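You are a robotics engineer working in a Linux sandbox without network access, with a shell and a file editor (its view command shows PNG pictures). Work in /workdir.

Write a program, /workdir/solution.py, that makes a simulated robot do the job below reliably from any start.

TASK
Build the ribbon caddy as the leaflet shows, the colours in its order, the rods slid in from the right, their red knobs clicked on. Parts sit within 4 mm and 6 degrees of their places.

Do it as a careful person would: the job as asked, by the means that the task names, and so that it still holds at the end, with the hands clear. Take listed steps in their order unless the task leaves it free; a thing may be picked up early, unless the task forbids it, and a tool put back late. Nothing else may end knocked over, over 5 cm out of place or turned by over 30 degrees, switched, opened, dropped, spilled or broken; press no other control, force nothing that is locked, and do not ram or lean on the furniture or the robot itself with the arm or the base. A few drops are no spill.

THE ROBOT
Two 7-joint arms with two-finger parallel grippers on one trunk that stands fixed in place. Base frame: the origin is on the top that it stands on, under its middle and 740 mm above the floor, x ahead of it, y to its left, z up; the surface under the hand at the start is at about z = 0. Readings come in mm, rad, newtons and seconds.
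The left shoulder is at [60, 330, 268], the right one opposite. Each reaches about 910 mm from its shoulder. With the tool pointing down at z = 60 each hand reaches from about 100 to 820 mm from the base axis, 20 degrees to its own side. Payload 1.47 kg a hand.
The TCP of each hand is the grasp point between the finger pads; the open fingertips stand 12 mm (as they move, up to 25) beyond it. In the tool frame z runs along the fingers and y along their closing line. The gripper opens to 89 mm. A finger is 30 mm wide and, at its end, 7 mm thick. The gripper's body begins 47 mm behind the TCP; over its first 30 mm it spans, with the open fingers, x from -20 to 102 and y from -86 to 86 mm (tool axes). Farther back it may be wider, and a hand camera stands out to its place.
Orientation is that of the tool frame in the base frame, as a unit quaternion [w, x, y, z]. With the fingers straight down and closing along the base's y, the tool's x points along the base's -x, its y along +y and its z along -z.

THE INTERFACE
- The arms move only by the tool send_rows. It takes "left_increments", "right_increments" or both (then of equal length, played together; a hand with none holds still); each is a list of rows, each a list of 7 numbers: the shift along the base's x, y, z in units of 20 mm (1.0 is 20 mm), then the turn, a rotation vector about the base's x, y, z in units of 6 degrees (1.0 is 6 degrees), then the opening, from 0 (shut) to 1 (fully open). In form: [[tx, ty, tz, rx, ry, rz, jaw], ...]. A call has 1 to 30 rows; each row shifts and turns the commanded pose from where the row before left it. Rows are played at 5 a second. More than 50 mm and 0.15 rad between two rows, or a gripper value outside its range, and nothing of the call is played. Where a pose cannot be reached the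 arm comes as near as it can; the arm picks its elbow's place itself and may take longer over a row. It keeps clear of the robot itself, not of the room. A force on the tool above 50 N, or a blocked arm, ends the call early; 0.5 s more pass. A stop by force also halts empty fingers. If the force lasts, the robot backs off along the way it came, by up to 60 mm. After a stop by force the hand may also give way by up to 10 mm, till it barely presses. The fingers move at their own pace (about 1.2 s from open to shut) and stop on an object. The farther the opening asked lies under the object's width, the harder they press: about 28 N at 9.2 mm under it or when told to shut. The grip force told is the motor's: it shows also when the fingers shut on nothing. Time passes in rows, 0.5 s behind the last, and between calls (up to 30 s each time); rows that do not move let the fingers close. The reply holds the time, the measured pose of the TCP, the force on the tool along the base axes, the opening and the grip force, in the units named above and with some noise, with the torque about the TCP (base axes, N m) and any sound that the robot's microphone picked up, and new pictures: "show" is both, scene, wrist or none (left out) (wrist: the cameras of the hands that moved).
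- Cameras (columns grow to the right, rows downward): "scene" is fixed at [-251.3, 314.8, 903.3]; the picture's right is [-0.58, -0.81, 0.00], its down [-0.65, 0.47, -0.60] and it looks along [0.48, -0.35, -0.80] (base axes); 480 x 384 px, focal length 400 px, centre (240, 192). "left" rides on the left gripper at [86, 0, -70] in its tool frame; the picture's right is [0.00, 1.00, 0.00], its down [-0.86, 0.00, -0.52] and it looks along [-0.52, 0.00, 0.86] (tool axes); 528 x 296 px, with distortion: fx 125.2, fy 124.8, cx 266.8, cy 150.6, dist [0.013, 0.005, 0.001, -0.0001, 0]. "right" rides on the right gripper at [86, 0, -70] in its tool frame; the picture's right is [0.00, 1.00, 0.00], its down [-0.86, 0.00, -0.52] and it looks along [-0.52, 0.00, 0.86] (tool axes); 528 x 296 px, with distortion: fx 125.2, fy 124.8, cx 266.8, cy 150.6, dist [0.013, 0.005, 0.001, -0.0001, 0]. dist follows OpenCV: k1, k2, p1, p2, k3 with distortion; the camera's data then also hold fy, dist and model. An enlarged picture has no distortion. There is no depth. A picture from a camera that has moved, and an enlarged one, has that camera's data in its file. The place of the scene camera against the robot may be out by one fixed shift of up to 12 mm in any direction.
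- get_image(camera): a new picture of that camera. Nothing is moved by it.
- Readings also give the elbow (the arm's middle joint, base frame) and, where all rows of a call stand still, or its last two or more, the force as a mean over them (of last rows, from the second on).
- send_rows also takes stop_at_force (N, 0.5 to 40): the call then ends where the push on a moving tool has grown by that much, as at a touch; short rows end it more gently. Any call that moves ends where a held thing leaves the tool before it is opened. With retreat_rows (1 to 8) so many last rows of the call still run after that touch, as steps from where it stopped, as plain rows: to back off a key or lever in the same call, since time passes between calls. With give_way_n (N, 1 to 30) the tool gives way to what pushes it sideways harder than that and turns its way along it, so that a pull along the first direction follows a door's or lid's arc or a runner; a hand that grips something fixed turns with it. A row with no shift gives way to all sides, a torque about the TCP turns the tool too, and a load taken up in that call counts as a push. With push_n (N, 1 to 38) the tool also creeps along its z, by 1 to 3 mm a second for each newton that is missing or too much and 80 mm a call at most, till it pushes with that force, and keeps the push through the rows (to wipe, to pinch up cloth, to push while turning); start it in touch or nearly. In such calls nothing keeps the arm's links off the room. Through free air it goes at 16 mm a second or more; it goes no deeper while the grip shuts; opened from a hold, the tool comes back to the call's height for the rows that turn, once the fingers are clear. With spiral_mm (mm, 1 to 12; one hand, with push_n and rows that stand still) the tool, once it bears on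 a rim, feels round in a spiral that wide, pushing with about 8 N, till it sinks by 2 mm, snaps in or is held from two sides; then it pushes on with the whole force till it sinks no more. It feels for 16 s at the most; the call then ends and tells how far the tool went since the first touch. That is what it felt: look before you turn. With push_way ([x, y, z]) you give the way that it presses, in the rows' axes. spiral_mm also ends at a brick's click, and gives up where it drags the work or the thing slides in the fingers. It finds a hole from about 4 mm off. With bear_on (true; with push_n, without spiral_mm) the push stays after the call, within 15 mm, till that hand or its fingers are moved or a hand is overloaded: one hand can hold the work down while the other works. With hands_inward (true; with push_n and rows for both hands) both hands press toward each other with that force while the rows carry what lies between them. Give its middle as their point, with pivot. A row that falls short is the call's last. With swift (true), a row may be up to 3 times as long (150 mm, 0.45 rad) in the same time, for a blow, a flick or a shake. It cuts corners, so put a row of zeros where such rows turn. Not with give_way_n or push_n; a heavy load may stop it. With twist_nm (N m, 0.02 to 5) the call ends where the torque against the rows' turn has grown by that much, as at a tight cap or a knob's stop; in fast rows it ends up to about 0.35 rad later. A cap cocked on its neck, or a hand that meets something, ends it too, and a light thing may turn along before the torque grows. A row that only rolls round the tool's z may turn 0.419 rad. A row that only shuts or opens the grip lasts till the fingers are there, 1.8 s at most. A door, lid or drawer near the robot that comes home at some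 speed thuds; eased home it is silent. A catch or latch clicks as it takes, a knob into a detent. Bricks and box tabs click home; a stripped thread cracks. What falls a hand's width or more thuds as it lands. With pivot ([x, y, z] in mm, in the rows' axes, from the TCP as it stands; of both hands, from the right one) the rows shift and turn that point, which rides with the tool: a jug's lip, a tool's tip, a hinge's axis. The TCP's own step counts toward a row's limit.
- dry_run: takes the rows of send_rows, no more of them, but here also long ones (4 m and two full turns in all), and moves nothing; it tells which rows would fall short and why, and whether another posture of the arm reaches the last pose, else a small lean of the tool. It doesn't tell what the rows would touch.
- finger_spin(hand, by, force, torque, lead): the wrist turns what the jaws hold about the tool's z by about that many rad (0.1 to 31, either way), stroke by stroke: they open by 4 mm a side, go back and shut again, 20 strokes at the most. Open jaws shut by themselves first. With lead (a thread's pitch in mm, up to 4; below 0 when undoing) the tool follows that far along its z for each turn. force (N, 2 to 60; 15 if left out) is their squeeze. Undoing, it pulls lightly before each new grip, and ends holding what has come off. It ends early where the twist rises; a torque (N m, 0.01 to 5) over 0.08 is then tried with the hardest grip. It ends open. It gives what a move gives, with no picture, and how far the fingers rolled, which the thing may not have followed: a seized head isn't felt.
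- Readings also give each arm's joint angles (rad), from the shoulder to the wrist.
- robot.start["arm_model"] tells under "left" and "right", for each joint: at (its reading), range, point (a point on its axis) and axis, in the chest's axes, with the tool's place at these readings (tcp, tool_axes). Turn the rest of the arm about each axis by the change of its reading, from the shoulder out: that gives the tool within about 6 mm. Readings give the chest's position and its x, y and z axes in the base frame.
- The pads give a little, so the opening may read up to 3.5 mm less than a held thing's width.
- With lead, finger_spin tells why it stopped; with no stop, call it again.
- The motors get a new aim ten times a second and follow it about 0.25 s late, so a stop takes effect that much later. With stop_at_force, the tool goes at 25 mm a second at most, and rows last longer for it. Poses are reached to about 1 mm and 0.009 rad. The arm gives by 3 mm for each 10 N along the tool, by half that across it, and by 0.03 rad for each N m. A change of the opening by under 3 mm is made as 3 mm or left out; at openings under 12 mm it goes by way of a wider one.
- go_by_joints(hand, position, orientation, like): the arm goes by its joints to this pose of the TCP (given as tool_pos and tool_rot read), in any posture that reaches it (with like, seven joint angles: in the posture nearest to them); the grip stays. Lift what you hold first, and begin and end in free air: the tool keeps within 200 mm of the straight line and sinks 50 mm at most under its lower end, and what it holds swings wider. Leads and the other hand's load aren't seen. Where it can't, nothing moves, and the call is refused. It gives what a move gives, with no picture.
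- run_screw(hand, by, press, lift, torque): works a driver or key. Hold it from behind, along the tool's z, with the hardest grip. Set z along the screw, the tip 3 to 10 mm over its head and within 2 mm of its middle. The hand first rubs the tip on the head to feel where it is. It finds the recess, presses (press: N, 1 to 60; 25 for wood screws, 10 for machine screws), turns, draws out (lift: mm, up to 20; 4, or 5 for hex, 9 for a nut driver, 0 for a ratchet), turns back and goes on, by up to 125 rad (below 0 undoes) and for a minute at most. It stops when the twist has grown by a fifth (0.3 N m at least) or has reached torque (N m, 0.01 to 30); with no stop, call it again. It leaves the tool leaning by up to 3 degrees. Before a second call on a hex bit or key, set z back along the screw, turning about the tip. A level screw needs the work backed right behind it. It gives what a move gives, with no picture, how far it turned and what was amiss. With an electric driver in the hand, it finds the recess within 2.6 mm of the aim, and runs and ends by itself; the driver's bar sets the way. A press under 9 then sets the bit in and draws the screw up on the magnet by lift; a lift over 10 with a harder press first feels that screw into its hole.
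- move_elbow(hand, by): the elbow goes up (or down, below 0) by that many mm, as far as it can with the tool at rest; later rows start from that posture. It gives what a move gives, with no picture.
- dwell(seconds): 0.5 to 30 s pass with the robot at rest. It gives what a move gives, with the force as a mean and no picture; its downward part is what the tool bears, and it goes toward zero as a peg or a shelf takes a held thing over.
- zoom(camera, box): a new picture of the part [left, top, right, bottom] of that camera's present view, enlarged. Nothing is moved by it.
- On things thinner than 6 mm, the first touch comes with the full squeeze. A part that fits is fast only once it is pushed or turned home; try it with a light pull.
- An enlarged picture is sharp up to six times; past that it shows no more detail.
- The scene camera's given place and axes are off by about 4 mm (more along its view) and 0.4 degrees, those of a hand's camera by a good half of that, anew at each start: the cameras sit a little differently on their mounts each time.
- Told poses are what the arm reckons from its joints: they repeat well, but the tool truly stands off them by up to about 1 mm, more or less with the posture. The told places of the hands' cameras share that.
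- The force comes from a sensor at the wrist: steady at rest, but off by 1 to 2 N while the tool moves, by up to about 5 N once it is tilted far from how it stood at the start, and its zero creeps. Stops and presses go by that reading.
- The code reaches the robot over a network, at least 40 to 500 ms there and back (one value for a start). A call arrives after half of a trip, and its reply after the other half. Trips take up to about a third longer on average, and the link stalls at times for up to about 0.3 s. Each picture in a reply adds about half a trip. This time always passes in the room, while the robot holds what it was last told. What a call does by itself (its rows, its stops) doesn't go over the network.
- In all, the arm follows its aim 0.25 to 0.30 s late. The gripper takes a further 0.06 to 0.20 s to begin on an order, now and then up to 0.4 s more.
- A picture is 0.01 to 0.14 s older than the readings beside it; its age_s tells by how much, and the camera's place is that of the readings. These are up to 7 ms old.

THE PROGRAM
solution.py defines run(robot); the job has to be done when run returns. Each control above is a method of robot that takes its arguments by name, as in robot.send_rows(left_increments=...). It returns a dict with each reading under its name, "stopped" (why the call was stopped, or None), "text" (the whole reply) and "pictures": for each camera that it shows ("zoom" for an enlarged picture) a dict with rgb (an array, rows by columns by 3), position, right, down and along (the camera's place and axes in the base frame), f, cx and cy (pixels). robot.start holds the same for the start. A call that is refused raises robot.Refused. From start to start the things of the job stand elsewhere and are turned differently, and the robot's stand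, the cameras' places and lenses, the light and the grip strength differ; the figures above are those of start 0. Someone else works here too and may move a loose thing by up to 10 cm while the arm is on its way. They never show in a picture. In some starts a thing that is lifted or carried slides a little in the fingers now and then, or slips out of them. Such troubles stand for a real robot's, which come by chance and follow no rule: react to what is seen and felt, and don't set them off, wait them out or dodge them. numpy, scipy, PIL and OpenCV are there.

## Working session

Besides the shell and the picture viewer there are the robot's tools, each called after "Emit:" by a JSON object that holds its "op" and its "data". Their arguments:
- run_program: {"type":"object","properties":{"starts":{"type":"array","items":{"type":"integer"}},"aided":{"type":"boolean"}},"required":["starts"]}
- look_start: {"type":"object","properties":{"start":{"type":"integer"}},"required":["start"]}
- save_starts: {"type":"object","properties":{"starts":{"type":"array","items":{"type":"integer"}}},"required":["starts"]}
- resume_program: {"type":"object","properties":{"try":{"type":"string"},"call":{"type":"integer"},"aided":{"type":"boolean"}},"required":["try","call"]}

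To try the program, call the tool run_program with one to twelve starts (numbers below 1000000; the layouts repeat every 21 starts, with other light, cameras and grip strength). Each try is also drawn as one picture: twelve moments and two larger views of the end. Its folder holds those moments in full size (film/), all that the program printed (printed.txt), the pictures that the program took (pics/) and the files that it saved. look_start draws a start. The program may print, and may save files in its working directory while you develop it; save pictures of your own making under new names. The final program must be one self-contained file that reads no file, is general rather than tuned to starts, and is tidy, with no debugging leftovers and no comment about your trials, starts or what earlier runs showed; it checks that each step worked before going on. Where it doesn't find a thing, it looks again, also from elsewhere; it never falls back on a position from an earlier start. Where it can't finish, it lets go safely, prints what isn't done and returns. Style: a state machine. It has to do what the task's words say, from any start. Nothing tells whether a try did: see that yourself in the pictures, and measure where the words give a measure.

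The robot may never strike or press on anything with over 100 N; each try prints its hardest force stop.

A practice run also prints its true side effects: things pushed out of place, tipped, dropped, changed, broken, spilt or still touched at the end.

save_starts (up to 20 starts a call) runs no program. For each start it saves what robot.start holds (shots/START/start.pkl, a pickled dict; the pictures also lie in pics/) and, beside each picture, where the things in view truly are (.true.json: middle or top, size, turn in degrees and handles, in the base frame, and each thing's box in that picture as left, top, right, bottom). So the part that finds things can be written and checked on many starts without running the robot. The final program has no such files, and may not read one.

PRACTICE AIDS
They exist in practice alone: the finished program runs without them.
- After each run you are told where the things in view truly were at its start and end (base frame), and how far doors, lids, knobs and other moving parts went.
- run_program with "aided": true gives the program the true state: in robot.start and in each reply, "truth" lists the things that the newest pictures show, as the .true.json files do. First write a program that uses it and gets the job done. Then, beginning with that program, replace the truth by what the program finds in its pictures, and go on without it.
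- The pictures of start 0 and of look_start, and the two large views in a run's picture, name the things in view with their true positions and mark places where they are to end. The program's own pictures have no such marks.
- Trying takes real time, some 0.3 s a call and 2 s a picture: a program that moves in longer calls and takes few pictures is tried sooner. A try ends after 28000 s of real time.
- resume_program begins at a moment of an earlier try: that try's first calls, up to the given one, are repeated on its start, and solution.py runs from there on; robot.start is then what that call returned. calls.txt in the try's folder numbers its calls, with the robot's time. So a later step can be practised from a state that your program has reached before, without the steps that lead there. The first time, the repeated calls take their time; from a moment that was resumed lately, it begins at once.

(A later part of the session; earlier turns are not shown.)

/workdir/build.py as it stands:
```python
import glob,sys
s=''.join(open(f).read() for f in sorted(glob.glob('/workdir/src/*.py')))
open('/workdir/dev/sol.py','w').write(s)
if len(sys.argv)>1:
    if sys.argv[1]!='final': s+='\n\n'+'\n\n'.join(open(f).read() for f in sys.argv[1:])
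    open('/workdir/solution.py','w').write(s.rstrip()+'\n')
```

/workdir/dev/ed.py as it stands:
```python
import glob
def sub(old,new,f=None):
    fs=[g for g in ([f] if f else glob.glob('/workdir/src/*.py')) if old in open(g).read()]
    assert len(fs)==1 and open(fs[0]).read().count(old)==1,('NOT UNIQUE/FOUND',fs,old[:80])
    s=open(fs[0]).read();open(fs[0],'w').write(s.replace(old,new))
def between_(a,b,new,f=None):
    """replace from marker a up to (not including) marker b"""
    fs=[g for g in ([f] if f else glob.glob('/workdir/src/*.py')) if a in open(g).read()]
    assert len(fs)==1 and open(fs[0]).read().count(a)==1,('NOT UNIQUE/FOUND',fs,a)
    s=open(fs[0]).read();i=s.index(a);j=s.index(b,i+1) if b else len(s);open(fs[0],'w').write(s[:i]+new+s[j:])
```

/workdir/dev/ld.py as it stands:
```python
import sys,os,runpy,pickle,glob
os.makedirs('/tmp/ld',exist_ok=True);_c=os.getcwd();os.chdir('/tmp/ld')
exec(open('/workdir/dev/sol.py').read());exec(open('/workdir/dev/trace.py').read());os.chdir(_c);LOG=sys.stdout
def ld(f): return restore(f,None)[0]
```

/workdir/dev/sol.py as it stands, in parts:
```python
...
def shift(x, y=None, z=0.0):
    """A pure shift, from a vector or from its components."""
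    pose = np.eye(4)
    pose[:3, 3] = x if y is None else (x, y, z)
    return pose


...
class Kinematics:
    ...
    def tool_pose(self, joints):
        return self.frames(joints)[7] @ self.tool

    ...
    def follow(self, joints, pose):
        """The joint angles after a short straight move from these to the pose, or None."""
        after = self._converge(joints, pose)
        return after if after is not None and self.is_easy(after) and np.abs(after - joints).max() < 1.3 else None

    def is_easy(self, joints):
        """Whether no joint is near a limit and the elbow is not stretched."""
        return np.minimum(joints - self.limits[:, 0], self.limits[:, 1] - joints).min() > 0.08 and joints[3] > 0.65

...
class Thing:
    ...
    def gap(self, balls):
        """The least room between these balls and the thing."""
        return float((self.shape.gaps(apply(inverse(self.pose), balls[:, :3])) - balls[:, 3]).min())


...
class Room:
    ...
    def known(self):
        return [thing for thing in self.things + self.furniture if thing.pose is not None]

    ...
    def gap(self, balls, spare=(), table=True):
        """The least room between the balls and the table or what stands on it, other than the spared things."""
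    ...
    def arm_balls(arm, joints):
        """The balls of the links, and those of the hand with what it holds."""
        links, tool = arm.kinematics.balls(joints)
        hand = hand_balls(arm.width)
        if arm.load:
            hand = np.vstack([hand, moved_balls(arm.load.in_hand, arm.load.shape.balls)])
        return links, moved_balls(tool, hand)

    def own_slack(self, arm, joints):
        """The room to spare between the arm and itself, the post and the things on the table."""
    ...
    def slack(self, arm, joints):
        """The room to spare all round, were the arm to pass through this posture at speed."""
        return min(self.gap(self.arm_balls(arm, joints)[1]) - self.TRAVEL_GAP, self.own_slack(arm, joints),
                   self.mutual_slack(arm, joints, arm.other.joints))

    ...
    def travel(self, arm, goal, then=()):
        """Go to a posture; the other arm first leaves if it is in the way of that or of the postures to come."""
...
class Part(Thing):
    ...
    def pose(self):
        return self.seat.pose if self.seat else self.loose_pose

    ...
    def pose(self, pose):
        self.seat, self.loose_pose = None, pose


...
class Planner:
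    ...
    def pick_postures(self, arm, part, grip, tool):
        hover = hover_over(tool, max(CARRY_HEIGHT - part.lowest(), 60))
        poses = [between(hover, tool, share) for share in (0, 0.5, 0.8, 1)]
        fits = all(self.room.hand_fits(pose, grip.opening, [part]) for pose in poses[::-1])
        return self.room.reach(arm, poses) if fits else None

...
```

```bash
        self.room.travel(self.plan.arm, self.plan.postures[0])
        backer, arm = self.get_behind(backing), self.get_behind(self.plan)
        backer.feel(shift(-1.5 * seat.way) @ backing.home, 4, 12)
        arm.clicked = False
        arm.press_against_other(seat.way, 32)
        arm.withdraw(-seat.way)
        backer.withdraw(seat.way)
        if not arm.clicked:
            raise Setback("the knob did not click")
        knob.pose = seat.pose
        return State.VERIFY

    def rod_of(self, knob_seat):
        return next(part for part in self.parts if part.kind is RODS and part.seat.point[1] == knob_seat.point[1])

    def get_behind(self, push):
        """Bring the shut fingers to where the push begins; gives their arm."""
        if not push:
            raise Setback("no hand can get behind the rod")
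        self.room.travel(push.arm, push.postures[0], push.postures)
        push.arm.set_opening(0)
        if push.arm.feel(push.behind, 5, 25) > 2.5:
            raise Setback(f"the fingers did not get behind the {push.part.name}")
        return push.arm

    # -- Checking -------------------------------------------------------------

    def sits_well(self, part, seat, views):
        part.pose = seat.pose
        seen = self.eyes.measure(part, self.base, level_doubt(part, 2.0, 1.5, 2.0), views)
        return seen and all(np.less(seat.misfit(part), self.TOLERANCE))

    def verify(self):
        """See that the part sits in its seat; if a first look leaves a doubt, from two more sides."""
        arm, part, seat = self.plan.arm, self.plan.part, self.plan.goal
        views = [arm.look(self.base.corners(), 1.05)]
        views.append(arm.look(part.corners(), 1.2, views[0].offset))
        if not (self.sits_well(part, seat, views) or self.sits_well(part, seat, self.eyes.close_views(place(seat.pose)))):
            raise Lost(part, "does not sit in its seat")
        part.seat, self.setbacks = seat, 0
        return State.CHOOSE

    def inspect(self):
        """Look the finished caddy over from both its ends."""
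        self.plan, views = None, []
        for end in (0, 180):
            azimuths = [(heading(self.base.pose[:3, 0]) + end + off, abs(off)) for off in (0, 25, -25, 50, -50)]
            arm = self.eyes.go_and_see(self.base.middle(), around(azimuths, ((150, 250), (110, 290))))
            views.append(arm.look(np.vstack([part.corners() for part in (self.base, *self.parts)]), 1.05))
        for part in self.parts:
            seat = part.seat
            if not self.sits_well(part, seat, views):
                print(f"The {seat.name} no longer seems to sit well.")
            part.seat = seat
        return State.FINISH

    # -- Setbacks, and the end ------------------------------------------------

    def recover(self):
        """Get the hands clear, then look again or plan anew."""
        self.setbacks, self.setbacks_in_all = self.setbacks + 1, self.setbacks_in_all + 1
        if self.is_weary(beyond=3):
            return State.FINISH
        if self.plan:
            self.planner.failed[self.plan.choice] += 1
        for arm in self.room.arms:
            arm.get_clear()
        return State.SURVEY if isinstance(self.setback, Lost) or not self.is_calibrated else State.CHOOSE

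    def finish(self):
        """Leave the hands empty and clear of the work, and tell what is not done."""
        for arm in self.room.arms:
            try:
                if arm.load:
                    arm.feel(shift(0, 0, -arm.load.lowest() - 10) @ arm.pose, 10, 25)
                    arm.let_go(arm.load.pose)
                self.room.travel(arm, arm.parked)
            except Setback as setback:
                print(f"FINISH: {setback}")
        missing = ", ".join(seat.name for seat in self.open_seats())
        print(f"Not done: {missing}." if missing else "The ribbon caddy is built.")
        return State.DONE


def run(robot):
    job, state = Job(robot), State.SURVEY
    while state is not State.DONE:
        state = job.step(state)
EOF
python3 - <<'EOF'
exec(open('/workdir/dev/ed.py').read())
sub('''CARRY_HEIGHT = 108.0


class Plan:''','''class Plan:''')
sub('''class Setback(Exception):''','''CARRY_HEIGHT = 108.0


def hover_over(tool, rise):
    """Where the open fingers come from and go back to: higher by rise, in the plane of their pads."""
    closing = tool[:3, 1]
    way = Z - closing * closing[2] - 0.5 * tool[:3, 2]
    return shift(way * rise / way[2]) @ tool


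class Setback(Exception):''')
between_('    def withdraw(self','    def search(self','''    def ease(self, way):
        """Give way to the push that the tool feels along this way."""
        give = 0.4 * np.clip(self.force @ way - 1, 0, 35)
        self.play(self.rows(np.eye(4), shift(give * way), 40.0) + self.still_rows(2))

    def withdraw(self, way):
        """Back off this way from what the shut fingers push, then rise clear."""
        self.ease(way)
        self.move(shift(10 * way) @ self.pose, 40.0)
        self.move(hover_over(self.pose, 80))

    def let_go(self, pose):
        """Leave the load where it now rests, at this pose, and rise clear of it."""
        part, self.load = self.load, None
        part.pose = pose
        self.set_opening(part.grip.width + 5)
        self.move(hover_over(self.pose, CARRY_HEIGHT - part.lowest()))

    def get_clear(self):
        """Rise from among the things on the table, with the load if there is one and with nothing else."""
        if self.load:
            rise = CARRY_HEIGHT - self.load.lowest()
            if rise > 3:
                self.move(shift(0, 0, rise) @ self.pose, 50.0)
        elif self.pose[2, 3] < CARRY_HEIGHT + 20:
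            if self.opening < self.width - 3:
                self.set_opening(self.width + 6)
            self.move(hover_over(self.pose, CARRY_HEIGHT + 35 - self.pose[2, 3]), 50.0)

''')
sub('''    """A part is not where it was believed to be."""

    def __init__(self, part, how):
        super().__init__(f"the {part.name} {how}")
        self.part = part
''','''    """Things are not where they were believed to be, so the table has to be looked over again."""

    def __init__(self, what, how):
        super().__init__(f"the {what.name} {how}")
''')
sub('''    def known(self):
        return [thing for thing in self.things if thing.pose is not None]
''','''    def known(self):
        return [thing for thing in self.things + self.furniture if thing.pose is not None]

    def loads(self):
        return [arm.load for arm in self.arms if arm.load]
''')
sub("        self.things = []\n","        self.things, self.furniture = [], []\n")
sub("(*spare, self.left.load, self.right.load)","(*spare, *self.loads())")
sub('''[Thing("load", one.load.shape, pose=one.load.pose)
                                                for one in room.arms if one.load]''','''[Thing("load", load.shape, pose=load.pose) for load in room.loads()]''')
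sub('''    def find_furniture(self):
        """Find the table's ends and the leaflet, to keep both the search and the hands off them."""
        chart = self.chart(self.views)
''','''    def find_furniture(self):
        """Find the table's ends and the leaflet, to keep both the search and the hands off them."""
        chart = self.chart(self.views)
''')
sub('''        chart = eyes.chart(eyes.views)
        eyes.find_furniture(chart)
''','''        if not self.room.furniture:
            eyes.find_furniture()
        chart = eyes.chart(eyes.views)
''')
sub('''        self.room.things += [Thing("beyond the table", BEYOND_TABLE, pose=shift(0, y))
                             for''','''        self.room.furniture = [Thing("beyond the table", BEYOND_TABLE, pose=shift(0, y))
                               for''')
sub("self.room.things.append(self.screens[-1])","self.room.furniture.append(self.screens[-1])")
sub("def go_and_see(self, point, places, arms=None, then=()):","def go_and_see(self, point, places, watcher=None, then=()):")
sub("        It keeps clear of the postures in then, which the other arm is about to take.","        A watcher keeps clear of the postures in then, which the other arm is about to take.")
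sub("for arm in arms or [arm for arm in room.arms if not arm.load]:","for arm in [watcher] if watcher else [arm for arm in room.arms if not arm.load]:")
sub("if arms or arm.other.load else [arm.other.parked]","if watcher else [arm.other.parked]")
sub("if not (arms or arm.other.load) or room.route","if not watcher or room.route")
sub('''        backer = self.get_behind(self.planner.backing(self.rod_of(seat), plan, plan.put_postures[1:]))
''','''        backing = self.planner.backing(self.rod_of(seat), plan, plan.put_postures[1:])
        backer = self.get_behind(backing)
        backer.feel(shift(-1.5 * seat.way) @ backing.home, 4, 12)
''')
EOF
python3 - <<'EOF'
s=open('/workdir/dev/trace.py').read()
s=s.replace("def t_confirm(e,part,view,*x,**k):\n    old=part.pose;r=yield\n","def t_confirm(e,part,views,*x,**k):\n    old=part.pose;r=yield;view=views[0]\n")
s=s.replace("old=part.pose;r=yield;view=views[0]","view=views[0];old=part.pose;r=yield")
s=s.replace("def t_cfind(c,shape,colour,*x,**k):\n    r=yield","def t_cfind(c,t,st,*x,**k):\n    shape,colour=t.shape,t.name;r=yield").replace("'%.2f %s'%(m,apply(p,shape.middle).round()) for m,p in r","'%.2f %s s%d'%(m,apply(p,shape.middle).round(),t.kind.stances.index(q)) for m,p,q in r")
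s=s.replace("('CHOOSE','FIND_PARTS','RECOVER','CLICK_KNOB','BACK_ROD','SLIDE_ROD','SLOT_BAR','ALIGN')","('CHOOSE','FIND_PARTS','RECOVER','CLICK_KNOB','PUSH_ROD','ALIGN')")
s=s.replace("if state is State.CHOOSE and new is State.APPROACH:","if new is State.APPROACH:")
s=s.replace("if state is State.VERIFY and LAST","if state is State.VERIFY and p and LAST")
s=s.replace("G=globals()\n","""def t_slide(e,arm,views):
    old=arm.load.pose;t0=time.process_time();r=yield
    if time.process_time()-t0>1.5: log('   slide search cpu %.0f'%(time.process_time()-t0),tw(inverse(old)@arm.load.pose))
wrapm(Eyes,'follow_slide',t_slide)
G=globals()
""")
open('/workdir/dev/trace.py','w').write(s)
s=open('/workdir/dev/fake.py').read()
s=s.replace("for p in s.parts if p.kind.holder]","for p in s.parts if p.holder.shape]").replace("Thing('h',p.kind.holder","Thing('h',p.holder.shape")
s=s.replace("""                a.width=w
        return s.reply()""","""                a.width=w
                for q in leaflet_seats(s.base) if w<1 else []:
                    for p in s.parts:
                        if p.kind is q.kind and q.has_entered(p):
                            end=min(apply(p.pose,p.shape.corners*X),key=q.way.dot);c=max(apply(a.pose,[(15,0,24.2),(-15,0,24.2)]),key=q.way.dot);d=(c-end)@q.way
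                            if d>0 and np.linalg.norm(c-end-d*q.way)<12:
                                sh=q.shortfall(p);p.pose=shift(-max(sh-d,0)*q.way)@q.pose
                                if d>=sh and q.kind is KNOBS: text='heard: snap'
        return s.reply(text=text)""").replace("    def send_rows(s,stop_at_force=None,**k):\n","    def send_rows(s,stop_at_force=None,**k):\n        text=''\n")
open('/workdir/dev/fake.py','w').write(s)
EOF
for s in 4 6 8 9; do cp runs/014_start$s/layout.pkl dev/layouts/$s.pkl; done
echo "dict()" > dev/cfg.txt; python3 build.py; python3 build.py dev/trace.py; (python3 dev/fake.py 2 2>&1 | tail -20) & (python3 dev/fake.py 17 2>&1 | tail -20); wait
```

```text
Traceback (most recent call last):
  File "/workdir/dev/fake.py", line 121, in <module>
    r=Fake(n,seed);runpy.run_path('/workdir/solution.py')['run'](r)
                   ~~~~~~~~~~~~~~~~~~~~~~~~~~~~~~~~~~~~~~~~~~~~~^^^
  File "/workdir/solution.py", line 2077, in run
    job,state=Job(robot),State.SURVEY
              ~~~^^^^^^^
  File "/workdir/solution.py", line 1646, in __init__
    self.eyes, self.planner = Eyes(self.room), Planner(self.room)
                                               ~~~~~~~^^^^^^^^^^^
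  File "/workdir/solution.py", line 1475, in __init__
    self.failed = collections.Counter()
                  ^^^^^^^^^^^
NameError: name 'collections' is not defined. Did you forget to import 'collections'?
Traceback (most recent call last):
  File "/workdir/dev/fake.py", line 121, in <module>
    r=Fake(n,seed);runpy.run_path('/workdir/solution.py')['run'](r)
                   ~~~~~~~~~~~~~~~~~~~~~~~~~~~~~~~~~~~~~~~~~~~~~^^^
  File "/workdir/solution.py", line 2077, in run
    job,state=Job(robot),State.SURVEY
              ~~~^^^^^^^
  File "/workdir/solution.py", line 1646, in __init__
    self.eyes, self.planner = Eyes(self.room), Planner(self.room)
                                               ~~~~~~~^^^^^^^^^^^
  File "/workdir/solution.py", line 1475, in __init__
    self.failed = collections.Counter()
                  ^^^^^^^^^^^
NameError: name 'collections' is not defined. Did you forget to import 'collections'?
```

```bash
cd /workdir && sed -i '0,/^import enum/s//import collections\nimport enum/' src/10_geom.py && python3 build.py; python3 build.py dev/trace.py; (python3 dev/fake.py 2 2>&1 | tail -8) & (python3 dev/fake.py 17 2>&1 | tail -8); wait
```

```text
Traceback (most recent call last):
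  File "/workdir/dev/fake.py", line 121, in <module>
    r=Fake(n,seed);runpy.run_path('/workdir/solution.py')['run'](r)
                   ~~~~~~~~~~~~~~~~~~~~~~~~~~~~~~~~~~~~~~~~~~~~~^^^
  File "/workdir/solution.py", line 2100, in run
    log('END',CALLS[0],LAST.get('t'),'missing',[s.name for s in job.seats if not s.part])
                                                                                 ^^^^^^
AttributeError: 'Seat' object has no attribute 'part'
Traceback (most recent call last):
  File "/workdir/dev/fake.py", line 121, in <module>
    r=Fake(n,seed);runpy.run_path('/workdir/solution.py')['run'](r)
                   ~~~~~~~~~~~~~~~~~~~~~~~~~~~~~~~~~~~~~~~~~~~~~^^^
  File "/workdir/solution.py", line 2100, in run
    log('END',CALLS[0],LAST.get('t'),'missing',[s.name for s in job.seats if not s.part])
                                                                                 ^^^^^^
AttributeError: 'Seat' object has no attribute 'part'
```

```bash
cd /workdir && sed -i "s/\[s.name for s in job.seats if not s.part\]/[s.name for s in job.open_seats()]/" dev/trace.py && python3 build.py dev/trace.py; for n in 2 17; do grep '!!\|cpu' /tmp/fake/$n/log.txt | head -12; tail -2 /tmp/fake/$n/log.txt; done
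(python3 dev/fake.py 0,1,3,4,5,6,7,8,9 > /tmp/fa.txt 2>&1 &) ; (python3 dev/fake.py 10,11,12,13,14,15,16,18,19 > /tmp/fb.txt 2>&1 &); sleep 560; cat /tmp/fa.txt /tmp/fb.txt | cut -c1-250
```

```text
   cpu 9
   cpu 50
   cpu 6
   slide search cpu 4 [-0.28 -0.01 -0.63 -0.   -0.13 -0.01]
   cpu 7
   cpu 9
   cpu 5
   cpu 7
   cpu 6
   cpu 6
   cpu 9
   cpu 9
[619 1065s] FINISH
   cpu 9
   cpu 48
   cpu 6
   slide search cpu 4 [-0.07  0.02 -0.02 -0.   -0.11 -0.  ]
   cpu 7
   cpu 5
   cpu 6
  !! APPROACH there is no free way for the left arm
   cpu 6
  !! APPROACH there is no free way for the left arm
   cpu 6
  !! APPROACH there is no free way for the left arm
[441 725s] CHOOSE
[441 725s] FINISH
APPROACH: there is no free way for the left arm
The ribbon caddy is built.
layout 0 robot s 1176 real 284 base [ 305. -130.    0.] -90 missing []
The ribbon caddy is built.
layout 10 robot s 1061 real 260 base [275.  65.   0.] -90 missing []
```

```bash
cd /workdir && grep -B6 -m2 '!!' /tmp/fake/17/log.txt | cut -c1-230; grep -c '!!' /tmp/fake/17/log.txt; ls /tmp/fake/17/*RECOVER* /tmp/fake/0/*RECOVER*; python3 - <<'EOF'
exec(open('/workdir/dev/ld.py').read())
for f in glob.glob('/tmp/fake/17/*RECOVER*')+glob.glob('/tmp/fake/0/*RECOVER*'):
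    j=ld(f);r=j.room;p=j.plan;a=p.arm;q=p.pick_postures[0]
    print(f,a.joints,q,'slack',r.slack(a,q),r.own_slack(a,q),'hand',r.gap(r.arm_balls(a,q)[1]),a.width,'start',r.slack(a,a.joints))
    print([(t.name,round(t.gap(r.arm_balls(a,q)[1]))) for t in r.known() if t.gap(r.arm_balls(a,q)[1])<30],r.furniture[-1].pose[:3,3])
EOF
```

```text
[438 723s] VERIFY
   measure base 0.94 [-0.05  0.21 -0.14 -0.02  0.01 -0.02] part 0.98 fill 1.00 [ 0.02  0.18 -0.2   0.03  0.08 -0.03] rel [115.07 -39.    52.46] d [99, 100]
[440 723s] CHOOSE
   cpu 6
  PLAN knob [ 376. -592.   11.] -> spot [360.  50.   0.] right grip 3 slant 0/0 [-0.69  0.2   0.    2.47  0.    0.47 -0.35] [ 0.9   0.38  0.    2.19  0.    0.57 -0.41]
[440 723s] APPROACH
  !! APPROACH there is no free way for the left arm
[440 723s] RECOVER
[441 725s] CHOOSE
   cpu 6
  PLAN knob [ 376. -592.   11.] -> spot [360.  50.   0.] right grip 9 slant 0/0 [-0.69  0.2   0.    2.47  0.    0.47 -0.08] [ 0.9   0.38  0.    2.19  0.    0.57 -0.14]
[441 725s] APPROACH
  !! APPROACH there is no free way for the left arm
9
/tmp/fake/0/s0323_RECOVER.pkl
/tmp/fake/17/s0440_RECOVER.pkl
/tmp/fake/17/s0441_RECOVER.pkl
/tmp/fake/17/s0440_RECOVER.pkl [-0.3  -0.36  0.    2.7  -2.81 -0.89 -2.02] [-0.69 -0.06  0.    2.4  -0.    0.8  -0.35] slack 70.93969473983603 122.28570820702242 hand 84.93969473983603 0.0 start 20.944205387171564
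[] [ 518. -120.    0.]
/tmp/fake/17/s0441_RECOVER.pkl [-0.3  -0.36  0.    2.7  -2.81 -0.89 -2.02] [-0.69 -0.06  0.    2.4  -0.    0.8  -0.87] slack 70.93969466851792 117.1350221398408 hand 84.93969466851792 0.0 start 20.422216097347444
[] [ 518. -120.    0.]
/tmp/fake/0/s0323_RECOVER.pkl [ 1.15  0.21  0.    2.03 -0.    0.9  -0.42] [ 1.92 -0.34  0.    2.71  2.85 -0.91 -2.48] slack 15.159340966574646 15.159340966574646 hand 69.8506751151331 59.0 start 33.76858717305913
[] [ 518. -119.    0.]
```

```bash
cd /workdir && python3 - <<'EOF'
exec(open('/workdir/dev/ed.py').read())
between_('    def route(self, arm, goal):','    def travel(self','''    @staticmethod
    def detours(arm, goal):
        """Postures by way of which the arm may get to the goal: lifted ones first, then ones drawn by chance."""
        kinematics, ends, chance = arm.kinematics, (arm.joints, goal), np.random.default_rng(0)
        for joints in ends:
            lifted = kinematics.follow(joints, shift(0, 0, 110) @ kinematics.tool_pose(joints))
            if lifted is not None:
                yield lifted
        for joints in ends:
            yield np.r_[joints[0], -0.45, 0, 2.1, 0, 1.5, joints[6]]
        for spread in np.linspace(0.1, 0.6, 120):
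            joints = ends[0] + chance.random(7) * (ends[1] - ends[0]) + chance.normal(0, spread, 7)
            joints[3] -= spread
            if kinematics.is_easy(joints):
                yield joints

    def route(self, arm, goal):
        """Postures that lead to the goal along free straight lines between joint angles, or None."""
        least = min(0.0, self.slack(arm, arm.joints) - 3)

        def is_open(start, end):
            count = int((np.abs(end - start) * (14, 14, 14, 14, 9, 9, 5)).max()) + 2
            return all(self.slack(arm, joints) > least for joints in np.linspace(end, start, count))

        def way_to(stop, ways):
            shortest = sorted(ways, key=lambda way: np.abs(np.diff([*way, stop], axis=0)).sum())[:4]
            return next((way for way in shortest if is_open(way[-1], stop)), None)

        if not is_open(goal, goal):
            return None
        if is_open(arm.joints, goal):
            return [goal]
        trees = [[arm.joints]], [[goal]]
        for stop in self.detours(arm, goal):
            there, back = ways = [way_to(stop, tree) for tree in trees]
            if there and back:
                return [*there[1:], stop, *back[::-1]]
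            for tree, way in zip(trees, ways):
                if way:
                    tree.append([*way, stop])
        return None

''')
EOF
python3 build.py; python3 - <<'EOF'
exec(open('/workdir/dev/ld.py').read())
for f in glob.glob('/tmp/fake/17/*RECOVER*')+glob.glob('/tmp/fake/0/*RECOVER*'):
    j=ld(f);r=j.room;p=j.plan;a=p.arm;q=p.pick_postures[0];t=time.process_time()
    print(np.array(r.route(a,q)),time.process_time()-t);t=time.process_time()
    print('other',a.other.joints,np.array(r.route(a.other,a.other.parked)),time.process_time()-t)
EOF
cat /tmp/fa.txt /tmp/fb.txt | cut -c1-250 | uniq -c
```

```text
[[-1.   -0.21 -0.51  2.09 -2.31 -0.88 -0.66]
 [-0.53  0.03 -0.01  2.15 -1.8  -0.31 -0.44]
 [-0.69 -0.06  0.    2.4  -0.    0.8  -0.35]] 5.239727526
other [ 1.02  0.97  0.    0.89  0.    1.28 -0.98] [[ 0.02 -0.19 -0.03  1.03  0.15  1.4  -1.1 ]
 [-1.08 -0.54  0.    2.16  0.    1.52  0.49]] 0.9259517339999999
[[-1.   -0.21 -0.51  2.09 -2.31 -0.88 -1.08]
 [-0.53  0.03 -0.01  2.15 -1.8  -0.31 -0.87]
 [-0.69 -0.06  0.    2.4  -0.    0.8  -0.87]] 5.1150996939999995
other [ 1.02  0.96  0.    0.84  0.    1.34 -0.98] [[ 0.02 -0.19 -0.03  0.98  0.15  1.45 -1.1 ]
 [-1.08 -0.54  0.    2.16  0.    1.52  0.49]] 1.008267214
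[[ 1.15 -0.45  0.    2.1   0.    1.5  -0.42]
 [ 1.7  -0.13 -0.17  1.97  2.36 -1.06 -0.92]
 [ 1.48 -0.38  0.11  2.57  1.66  0.15 -1.77]
 [ 1.92 -0.34  0.    2.71  2.85 -0.91 -2.48]] 1.1987381960000008
other [-1.08 -0.54  0.    2.16 -0.    1.52  0.49] [[-1.08 -0.54  0.    2.16 -0.    1.52  0.49]] 0.018043004000000806
      1 APPROACH: there is no free way for the left arm
      1 The ribbon caddy is built.
      1 layout 0 robot s 1176 real 284 base [ 305. -130.    0.] -90 missing []
      1 The ribbon caddy is built.
      1 layout 10 robot s 1061 real 260 base [275.  65.   0.] -90 missing []
```

```bash
cd /workdir && cat /tmp/fa.txt /tmp/fb.txt; pgrep -af fake.py; wc -l src/*.py
```

```text
APPROACH: there is no free way for the left arm
The ribbon caddy is built.
layout 0 robot s 1176 real 284 base [ 305. -130.    0.] -90 missing []
The ribbon caddy is built.
layout 10 robot s 1061 real 260 base [275.  65.   0.] -90 missing []
  100 src/10_geom.py
  146 src/20_kin.py
  149 src/30_shapes.py
  247 src/40_view.py
   94 src/45_find.py
  217 src/50_arm.py
  145 src/55_room.py
  150 src/60_parts.py
  196 src/65_eyes.py
  188 src/70_plan.py
  372 src/80_job.py
 2004 total
```

```bash
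cd /workdir && pkill -f fake.py; python3 build.py dev/trace.py; python3 build.py; cat src/10_geom.py src/20_kin.py src/30_shapes.py
```

```text
import collections
import enum
import functools
import itertools
import re

import cv2
import numpy as np
from scipy import ndimage
from scipy.linalg import block_diag
from scipy.spatial import ConvexHull
from scipy.spatial.transform import Rotation

# ---------------------------------------------------------------------------
# Poses: 4 x 4 matrices, in mm; angles in degrees unless they are joint angles
# ---------------------------------------------------------------------------

X, Y, Z = np.eye(3)


def shift(x, y=None, z=0.0):
    """A pure shift, from a vector or from its components."""
    pose = np.eye(4)
    pose[:3, 3] = x if y is None else (x, y, z)
    return pose


def spin(rotvec):
    """A pure turn, from a rotation vector in rad."""
    pose = np.eye(4)
    pose[:3, :3] = cv2.Rodrigues(np.asarray(rotvec, float))[0]
    return pose


def turn(axis, degrees):
    return spin(axis * np.radians(degrees))


def flat_pose(x, y, yaw, z=0.0):
    return shift(x, y, z) @ turn(Z, yaw)


def inverse(pose):
    back = np.eye(4)
    back[:3, :3] = pose[:3, :3].T
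    back[:3, 3] = -pose[:3, :3].T @ pose[:3, 3]
    return back


def apply(pose, points):
    return np.asarray(points, float) @ pose[:3, :3].T + pose[:3, 3]


def place(pose):
    return pose[:3, 3].copy()


def rotvec_between(start, end):
    """The turn from one pose to another, about the base axes, in rad."""
    return Rotation.from_matrix(end[:3, :3] @ start[:3, :3].T).as_rotvec()


def angle_between(start, end):
    return np.degrees(np.linalg.norm(rotvec_between(start, end)))


def distance(start, end):
    return np.linalg.norm(end[:3, 3] - start[:3, 3])


def between(start, end, share):
    """The pose at this share of the straight way from one pose to another."""
    pose = spin(share * rotvec_between(start, end)) @ start
    pose[:3, 3] = place(start) + share * (place(end) - place(start))
    return pose


def heading(vector):
    return np.degrees(np.arctan2(vector[1], vector[0]))


def wrap(degrees, period=360.0):
    return (degrees + period / 2) % period - period / 2


def unit(vector):
    vector = np.asarray(vector, float)
    return vector / np.maximum(np.linalg.norm(vector, axis=-1, keepdims=True), 1e-9)


def tool_down(x, y, z, yaw):
    """The fingers straight down, with the camera's side towards yaw."""
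    return flat_pose(x, y, yaw, z) @ turn(X, 180)


def slant(tool):
    """How far the fingers point from straight down."""
    return np.degrees(np.arccos(np.clip(-tool[2, 2], -1, 1)))


# ---------------------------------------------------------------------------
# The shape and the kinematics of an arm
# ---------------------------------------------------------------------------

FULL_OPENING = 88.9
CAMERA_BALL = np.array([(94.0, 0, -85, 25)])


def fingertip(width):
    """How far the fingertips stand beyond the TCP at this opening."""
    return float(np.interp(width, [0, 15, 29, 45, 59, 75, 89], [24.2, 24.8, 24.6, 23.3, 21.0, 17.0, 11.7]))


def ball_row(start, end, radius, count):
    """Balls (x, y, z, radius) evenly along a line."""
    return np.c_[np.linspace(start, end, count), np.full(count, float(radius))]


def finger_balls(width):
    """The two pads and the ribs behind them as balls in the tool frame."""
    tip, rows = fingertip(width), []
    for side in (-1, 1):
        pad, rib = side * (width / 2 + 3.3), side * (width / 2 + 6.5)
        rows += [ball_row((x, pad, tip - 3.3), (x, pad, tip - 38), 3.3, 6) for x in (-12, -4, 4, 12)]
        rows += [ball_row((x, rib, tip - 14), (x, rib, tip - 44), 6.5, 5) for x in (-3, 3)]
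    return np.vstack(rows)


def body_balls(width):
    """The rest of the gripper, with its camera, as balls in the tool frame."""
    tip = fingertip(width)
    rows = [ball_row((3, -30, -71), (3, 30, -71), 27, 3), ball_row((0, -18, -108), (0, 18, -108), 36, 2),
            ball_row((0, 0, -150), (0, 0, -258), 44, 4), CAMERA_BALL, [(60, 0, -110, 14), (-42, 0, -102, 27)]]
    rows += [ball_row((0, side * (width / 2 + 15.5), tip - 50), (0, side * (44 + 0.37 * width), tip - 72), 11, 3)
             for side in (-1, 1)]
    return np.vstack(rows)


def hand_balls(width):
    tip = fingertip(width)
    return np.vstack([body_balls(width), [(0, side * (width / 2 + 4), tip - 18, 22) for side in (-1, 1)]])


def moved_balls(pose, balls):
    return np.c_[apply(pose, balls[:, :3]), balls[:, 3]]


def ball_gap(first, second):
    """The least room between two sets of balls."""
    apart = np.linalg.norm(first[:, None, :3] - second[None, :, :3], axis=2)
    return float((apart - first[:, None, 3] - second[None, :, 3]).min())


# The right arm's links with all joints at zero, from its shoulder: {joints before it: balls}. The left is its mirror.
LINK_BALLS = {
    0: np.vstack([ball_row((0, 0, -240), (0, 0, 0), 50, 8), [(0, 0, -285, 70), (-70, 0, -235, 28)]]),
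    1: ball_row((0, 35, 0), (0, 70, 0), 52, 2),
    2: np.vstack([ball_row((0, 80, 45), (0, 60, 115), 52, 3), ball_row((0, 15, 130), (0, 0, 200), 52, 3)]),
    3: np.vstack([ball_row((10, 0, 235), (52, 0, 293), 50, 3), ball_row((52, -35, 293), (52, -68, 293), 48, 2)]),
    4: np.vstack([ball_row((35, -75, 325), (-15, -40, 390), 48, 3), ball_row((-25, -10, 410), (-25, 0, 480), 45, 3)]),
    5: np.vstack([ball_row((-25, -15, 520), (-25, -65, 635), 42, 4), [(-25, 0, 635, 44)]]),
    6: np.array([(-63.0, 0, 635, 46)]),
}
POST_BALLS = np.vstack([ball_row((0, 0, 20), (0, 0, 60), 48, 2), ball_row((50, 0, 92), (-75, 0, 92), 30, 5),
                        ball_row((-8, 0, 120), (-140, 0, 800), 26, 24)])


class Kinematics:
    """Where an arm's links are at given joint angles, and which angles reach a pose."""

    WRIST_SEEDS = ((0.0, 1.2), (1.3, 1.0), (-1.3, 1.0), (0.0, -0.7))

    def __init__(self, model, chest):
        self.zero = np.array(model["at"])
        self.limits = np.array(model["range"])
        self.points = np.array(model["point"]) + chest
        self.axes = unit(model["axis"])
        self.shoulder = self.points[0]
        self.tool = shift(np.array(model["tcp"]) + chest)
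        self.tool[:3, :3] = Rotation.from_matrix(np.array(model["tool_axes"]).T).as_matrix()
        upright = self.frames(np.zeros(7))
        mirror = np.array([1, np.sign(self.axes[0, 2]), 1, 1])
        self.links = {joint: moved_balls(inverse(upright[joint]) @ shift(self.shoulder), balls * mirror)
                      for joint, balls in LINK_BALLS.items()}

    def frames(self, joints):
        """How each link has moved from the model's posture, from the foot to the hand."""
        frames = [np.eye(4)]
        for point, axis, angle in zip(self.points, self.axes, joints - self.zero):
            step = spin(axis * angle)
            step[:3, 3] = point - step[:3, :3] @ point
            frames.append(frames[-1] @ step)
        return frames

    def tool_pose(self, joints):
        return self.frames(joints)[7] @ self.tool

    def balls(self, joints):
        """The balls of each link, and the tool's pose."""
        frames = self.frames(joints)
        return [moved_balls(frames[joint], balls) for joint, balls in self.links.items()], frames[7] @ self.tool

    def postures(self, pose, swivel=0.0):
        """Joint angles that reach the pose well within their limits, with the third joint at swivel."""
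        wrist = apply(pose, (0, 0, -247)) - self.shoulder
        if np.linalg.norm(wrist) > 720:
            return
        found = []
        for roll, pitch in self.WRIST_SEEDS:
            joints = np.array([np.radians(heading(wrist)) * self.axes[0, 2], 0, swivel, 2.0, roll, pitch, 0])
            frames = self.frames(joints)
            across, wanted = (frames[7] @ self.tool)[:3, 1], pose[:3, 1]
            joints[6] = np.arctan2(np.cross(across, wanted) @ frames[6][:3, :3] @ self.axes[6], across @ wanted)
            joints = self._converge(joints, pose)
            if joints is None:
                continue
            joints[::2] = wrap(joints[::2], 2 * np.pi)
            if self.is_easy(joints) and all(np.abs(joints - other).max() > 0.1 for other in found):
                found.append(joints)
                yield joints

    def follow(self, joints, pose):
        """The joint angles after a short straight move from these to the pose, or None."""
        after = self._converge(joints, pose)
        return after if after is not None and self.is_easy(after) and np.abs(after - joints).max() < 1.3 else None

    def is_easy(self, joints):
        """Whether no joint is near a limit and the elbow is not stretched."""
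        return np.minimum(joints - self.limits[:, 0], self.limits[:, 1] - joints).min() > 0.08 and joints[3] > 0.65

    def _converge(self, joints, pose):
        for _ in range(30):
            frames = np.array(self.frames(joints))
            tool = frames[7] @ self.tool
            error = np.r_[(place(pose) - place(tool)) / 300, rotvec_between(tool, pose)]
            if np.abs(error).max() < 5e-4:
                return joints
            axes = np.einsum("nij,nj->ni", frames[:7, :3, :3], self.axes)
            points = np.einsum("nij,nj->ni", frames[:7, :3, :3], self.points) + frames[:7, :3, 3]
            jacobian = np.c_[np.cross(axes, place(tool) - points) / 300, axes].T
            jacobian[:, 2] = 0
            step = jacobian.T @ np.linalg.solve(jacobian @ jacobian.T + 1e-4 * np.eye(6), error)
            joints = joints + step * min(1.0, 0.5 / np.abs(step).max())
        return None


# ---------------------------------------------------------------------------
# Shapes: unions of convex solids
# ---------------------------------------------------------------------------

def block(xs, ys, zs):
    return np.array(list(itertools.product(xs, ys, zs)), float)


def plate(outline, half):
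    """A convex outline of (y, z) points, given thickness along x."""
    return np.array([(x, y, z) for y, z in outline for x in (-half, half)], float)


def lathe(profile, sides=32):
    """A convex profile of (x, radius) points, turned about x."""
    angles = np.linspace(0, 2 * np.pi, sides, endpoint=False)
    return np.array([(x, radius * np.cos(a), radius * np.sin(a)) for x, radius in profile for a in angles])


class Shape:
    """Convex solids, with points along their edges for fitting and boxes for keeping clear."""

    def __init__(self, solids, spacing=4.0, hub=0.0):
        """Within the radius hub about the x axis, the surface does not have the colour of the rest."""
        self.hub = hub
        self.corners = np.vstack(solids)
        self.low, self.high = self.corners.min(0), self.corners.max(0)
        self.middle = (self.low + self.high) / 2
        self.radius = np.linalg.norm(self.corners - self.middle, axis=1).max()
        self.boxes = np.array([(solid.min(0), solid.max(0)) for solid in solids])
        self.planes, edges = [], []
        for solid in solids:
            hull = ConvexHull(solid)
            self.planes.append(np.unique(hull.equations.round(6), axis=0))
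            edges += self._edge_points(hull, spacing)
        self.points, self.tangents, self.first_faces, self.second_faces = np.array(edges).transpose(1, 0, 2)
        spread = self.points[np.unique((self.points / 12).round(), axis=0, return_index=True)[1]]
        scatter = np.random.default_rng(0).uniform(self.low, self.high, (2000, 3))
        self.inner = scatter[self.holds(scatter)][:250]
        self.balls = np.c_[spread, np.full(len(spread), 3.0)]

    @staticmethod
    def _edge_points(hull, spacing):
        edges = []
        for face, neighbours in enumerate(hull.neighbors):
            for corner, neighbour in enumerate(neighbours):
                normals = hull.equations[[face, neighbour], :3]
                if face < neighbour and normals[0] @ normals[1] < 0.99999:
                    start, end = hull.points[np.delete(hull.simplices[face], corner)]
                    count = max(1, round(np.linalg.norm(end - start) / spacing))
                    edges += [(start + (end - start) * (k + 0.5) / count, unit(end - start), *normals)
                              for k in range(count)]
        return edges

    def hit(self, eye, points):
        """At what share of the way from the eye to each point the line of sight enters the shape, or infinity."""
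        rays = points - eye
        share = np.full(len(points), np.inf)
        near = np.linalg.norm(np.cross(unit(rays), self.middle - eye), axis=1) < self.radius
        for planes in self.planes if near.any() else ():
            slope = rays[near] @ planes[:, :3].T + 1e-12
            cross = -(planes[:, :3] @ eye + planes[:, 3]) / slope
            enter, leave = np.where(slope < 0, cross, 0).max(1), np.where(slope > 0, cross, np.inf).min(1)
            share[near] = np.minimum(share[near], np.where(enter < leave, enter, np.inf))
        return share

    def holds(self, points):
        """Which points lie inside the shape."""
        return np.any([(points @ planes[:, :3].T + planes[:, 3] <= 0).all(-1) for planes in self.planes], axis=0)

    def gaps(self, points):
        """How far each point is at least from the nearest solid, below zero inside one."""
        beyond = np.maximum(self.boxes[:, 0] - points[:, None], points[:, None] - self.boxes[:, 1])
        from_boxes = np.linalg.norm(np.maximum(beyond, 0), axis=2) + np.minimum(beyond.max(2), 0)
        from_faces = np.transpose([(points @ planes[:, :3].T + planes[:, 3]).max(1) for planes in self.planes])
        return np.maximum(from_boxes, from_faces).min(1)


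@functools.cache
def gripper_shape(width):
    """What the gripper hides from a camera, a little enlarged, in the tool frame."""
    tip, inner = fingertip(width), width / 2 - 1.5
    solids = [np.vstack([block((-24, 33), (-54, 54), (-46,)), block((-45, 45), (-54, 54), (-290,))])]
    for side in (-1, 1):
        solids += [block((-18, 18), (side * inner, side * (inner + 10)), (tip + 1.5, tip - 42)),
                   block((-13, 13), (side * inner, side * (inner + 17)), (tip - 7, tip - 42)),
                   np.vstack([block((-18, 18), (side * inner, side * (inner + 20)), (tip - 39,)),
                              block((-18, 18), (side * 5, side * (58 + 0.37 * width)), (tip - 70,))])]
    return Shape(solids + [block((74, 114), (-18, 18), (-105, -82))], 500)


def panel_solids():
    arch = ((68.2, 31), (62, 54), (50, 64), (18, 68))
    tab = ((72, 0), (74, 2), (74.4, 30.2), (73, 31.7))
    ear = ((85.6, 20), (85.6, 30.2), (87, 31.7), (94, 31.7), (94, 20))
    solids = [plate([(side * y, z) for y, z in half for side in (-1, 1)], 6) for half in (arch, tab)]
    for side in (-1, 1):
        solids += [block((-6, 6), (side * 70, side * 94), (12.3, 24)), plate([(side * y, z) for y, z in ear], 6)]
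    return solids


# Each part is drawn as it sits in the caddy: x to the right, y to the back, z up.
ROW = 39.0
BASE = Shape([block((-133, 133), (-95, 95), (4, 24))]
             + [block((-93, 93), (row - half, row + half), (23, top))
                for row in (-ROW, ROW) for half, top in ((27, 34), (21, 40))], 6)
PANEL = Shape(panel_solids(), 3)
REEL = Shape([lathe([(-11, 27), (-9, 27)], 48), lathe([(-10, 25), (10, 25)], 48), lathe([(9, 27), (11, 27)], 48)],
             hub=18)
ROD = Shape([lathe([(-245, 3), (-238, 5), (1, 5)], 24), lathe([(0, 12), (15, 12), (20, 9)], 24)], 3)
KNOB = Shape([lathe([(0, 12), (-16, 12), (-22, 8)])], 2)
BAR = Shape([block((-128, 128), (-5, 5), (8, 24))]
            + [block(xs, (-5, 5), (0, 9)) for xs in ((-128, -115.7), (-102.3, 102.3), (115.7, 128))], 3)

# What else stands on the table. A holder is drawn about the part that lies in it.
TRAY = Shape([block((-22, 22), (-27, 27), (-31, -17.5)), block((-22, 22), (-21, 21), (-31, -11.5))], 50)
PANEL_RACK = Shape([block((-24, 24), (-54, 54), (-6, 12))], 50)
ROD_RACK = Shape([block((-196, -26), (-28, 28), (-17, 6))], 50)
LEAFLET = Shape([block((25 * step - 5, 230), (-235, 235), (0, 45 * step + 45)) for step in range(6)], 500)
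COLUMN = Shape([lathe([(0, 66), (16, 66)], 16), lathe([(0, 54), (320, 54)], 16)], 500)
POST = Shape([lathe([(0, 56), (125, 60)], 16)], 500)
BEYOND_TABLE = Shape([block((-300, 900), (-400, 400), (0, 300))], 500)


class Thing:
    """Something of known shape and colour, with the pose where it is believed to be."""

    def __init__(self, name, shape, colour=None, pose=None):
        self.name, self.shape, self.pose = name, shape, pose
        self.colour = self.edge_colour = colour

    def corners(self):
        return apply(self.pose, block(*zip(self.shape.low, self.shape.high)))

    def middle(self):
        return apply(self.pose, self.shape.middle)

    def lowest(self):
        return apply(self.pose, self.shape.corners)[:, 2].min()

    def hit(self, eye, points):
        back = inverse(self.pose)
        return self.shape.hit(apply(back, eye), apply(back, points))

    def gap(self, balls):
        """The least room between these balls and the thing."""
        return float((self.shape.gaps(apply(inverse(self.pose), balls[:, :3])) - balls[:, 3]).min())
```

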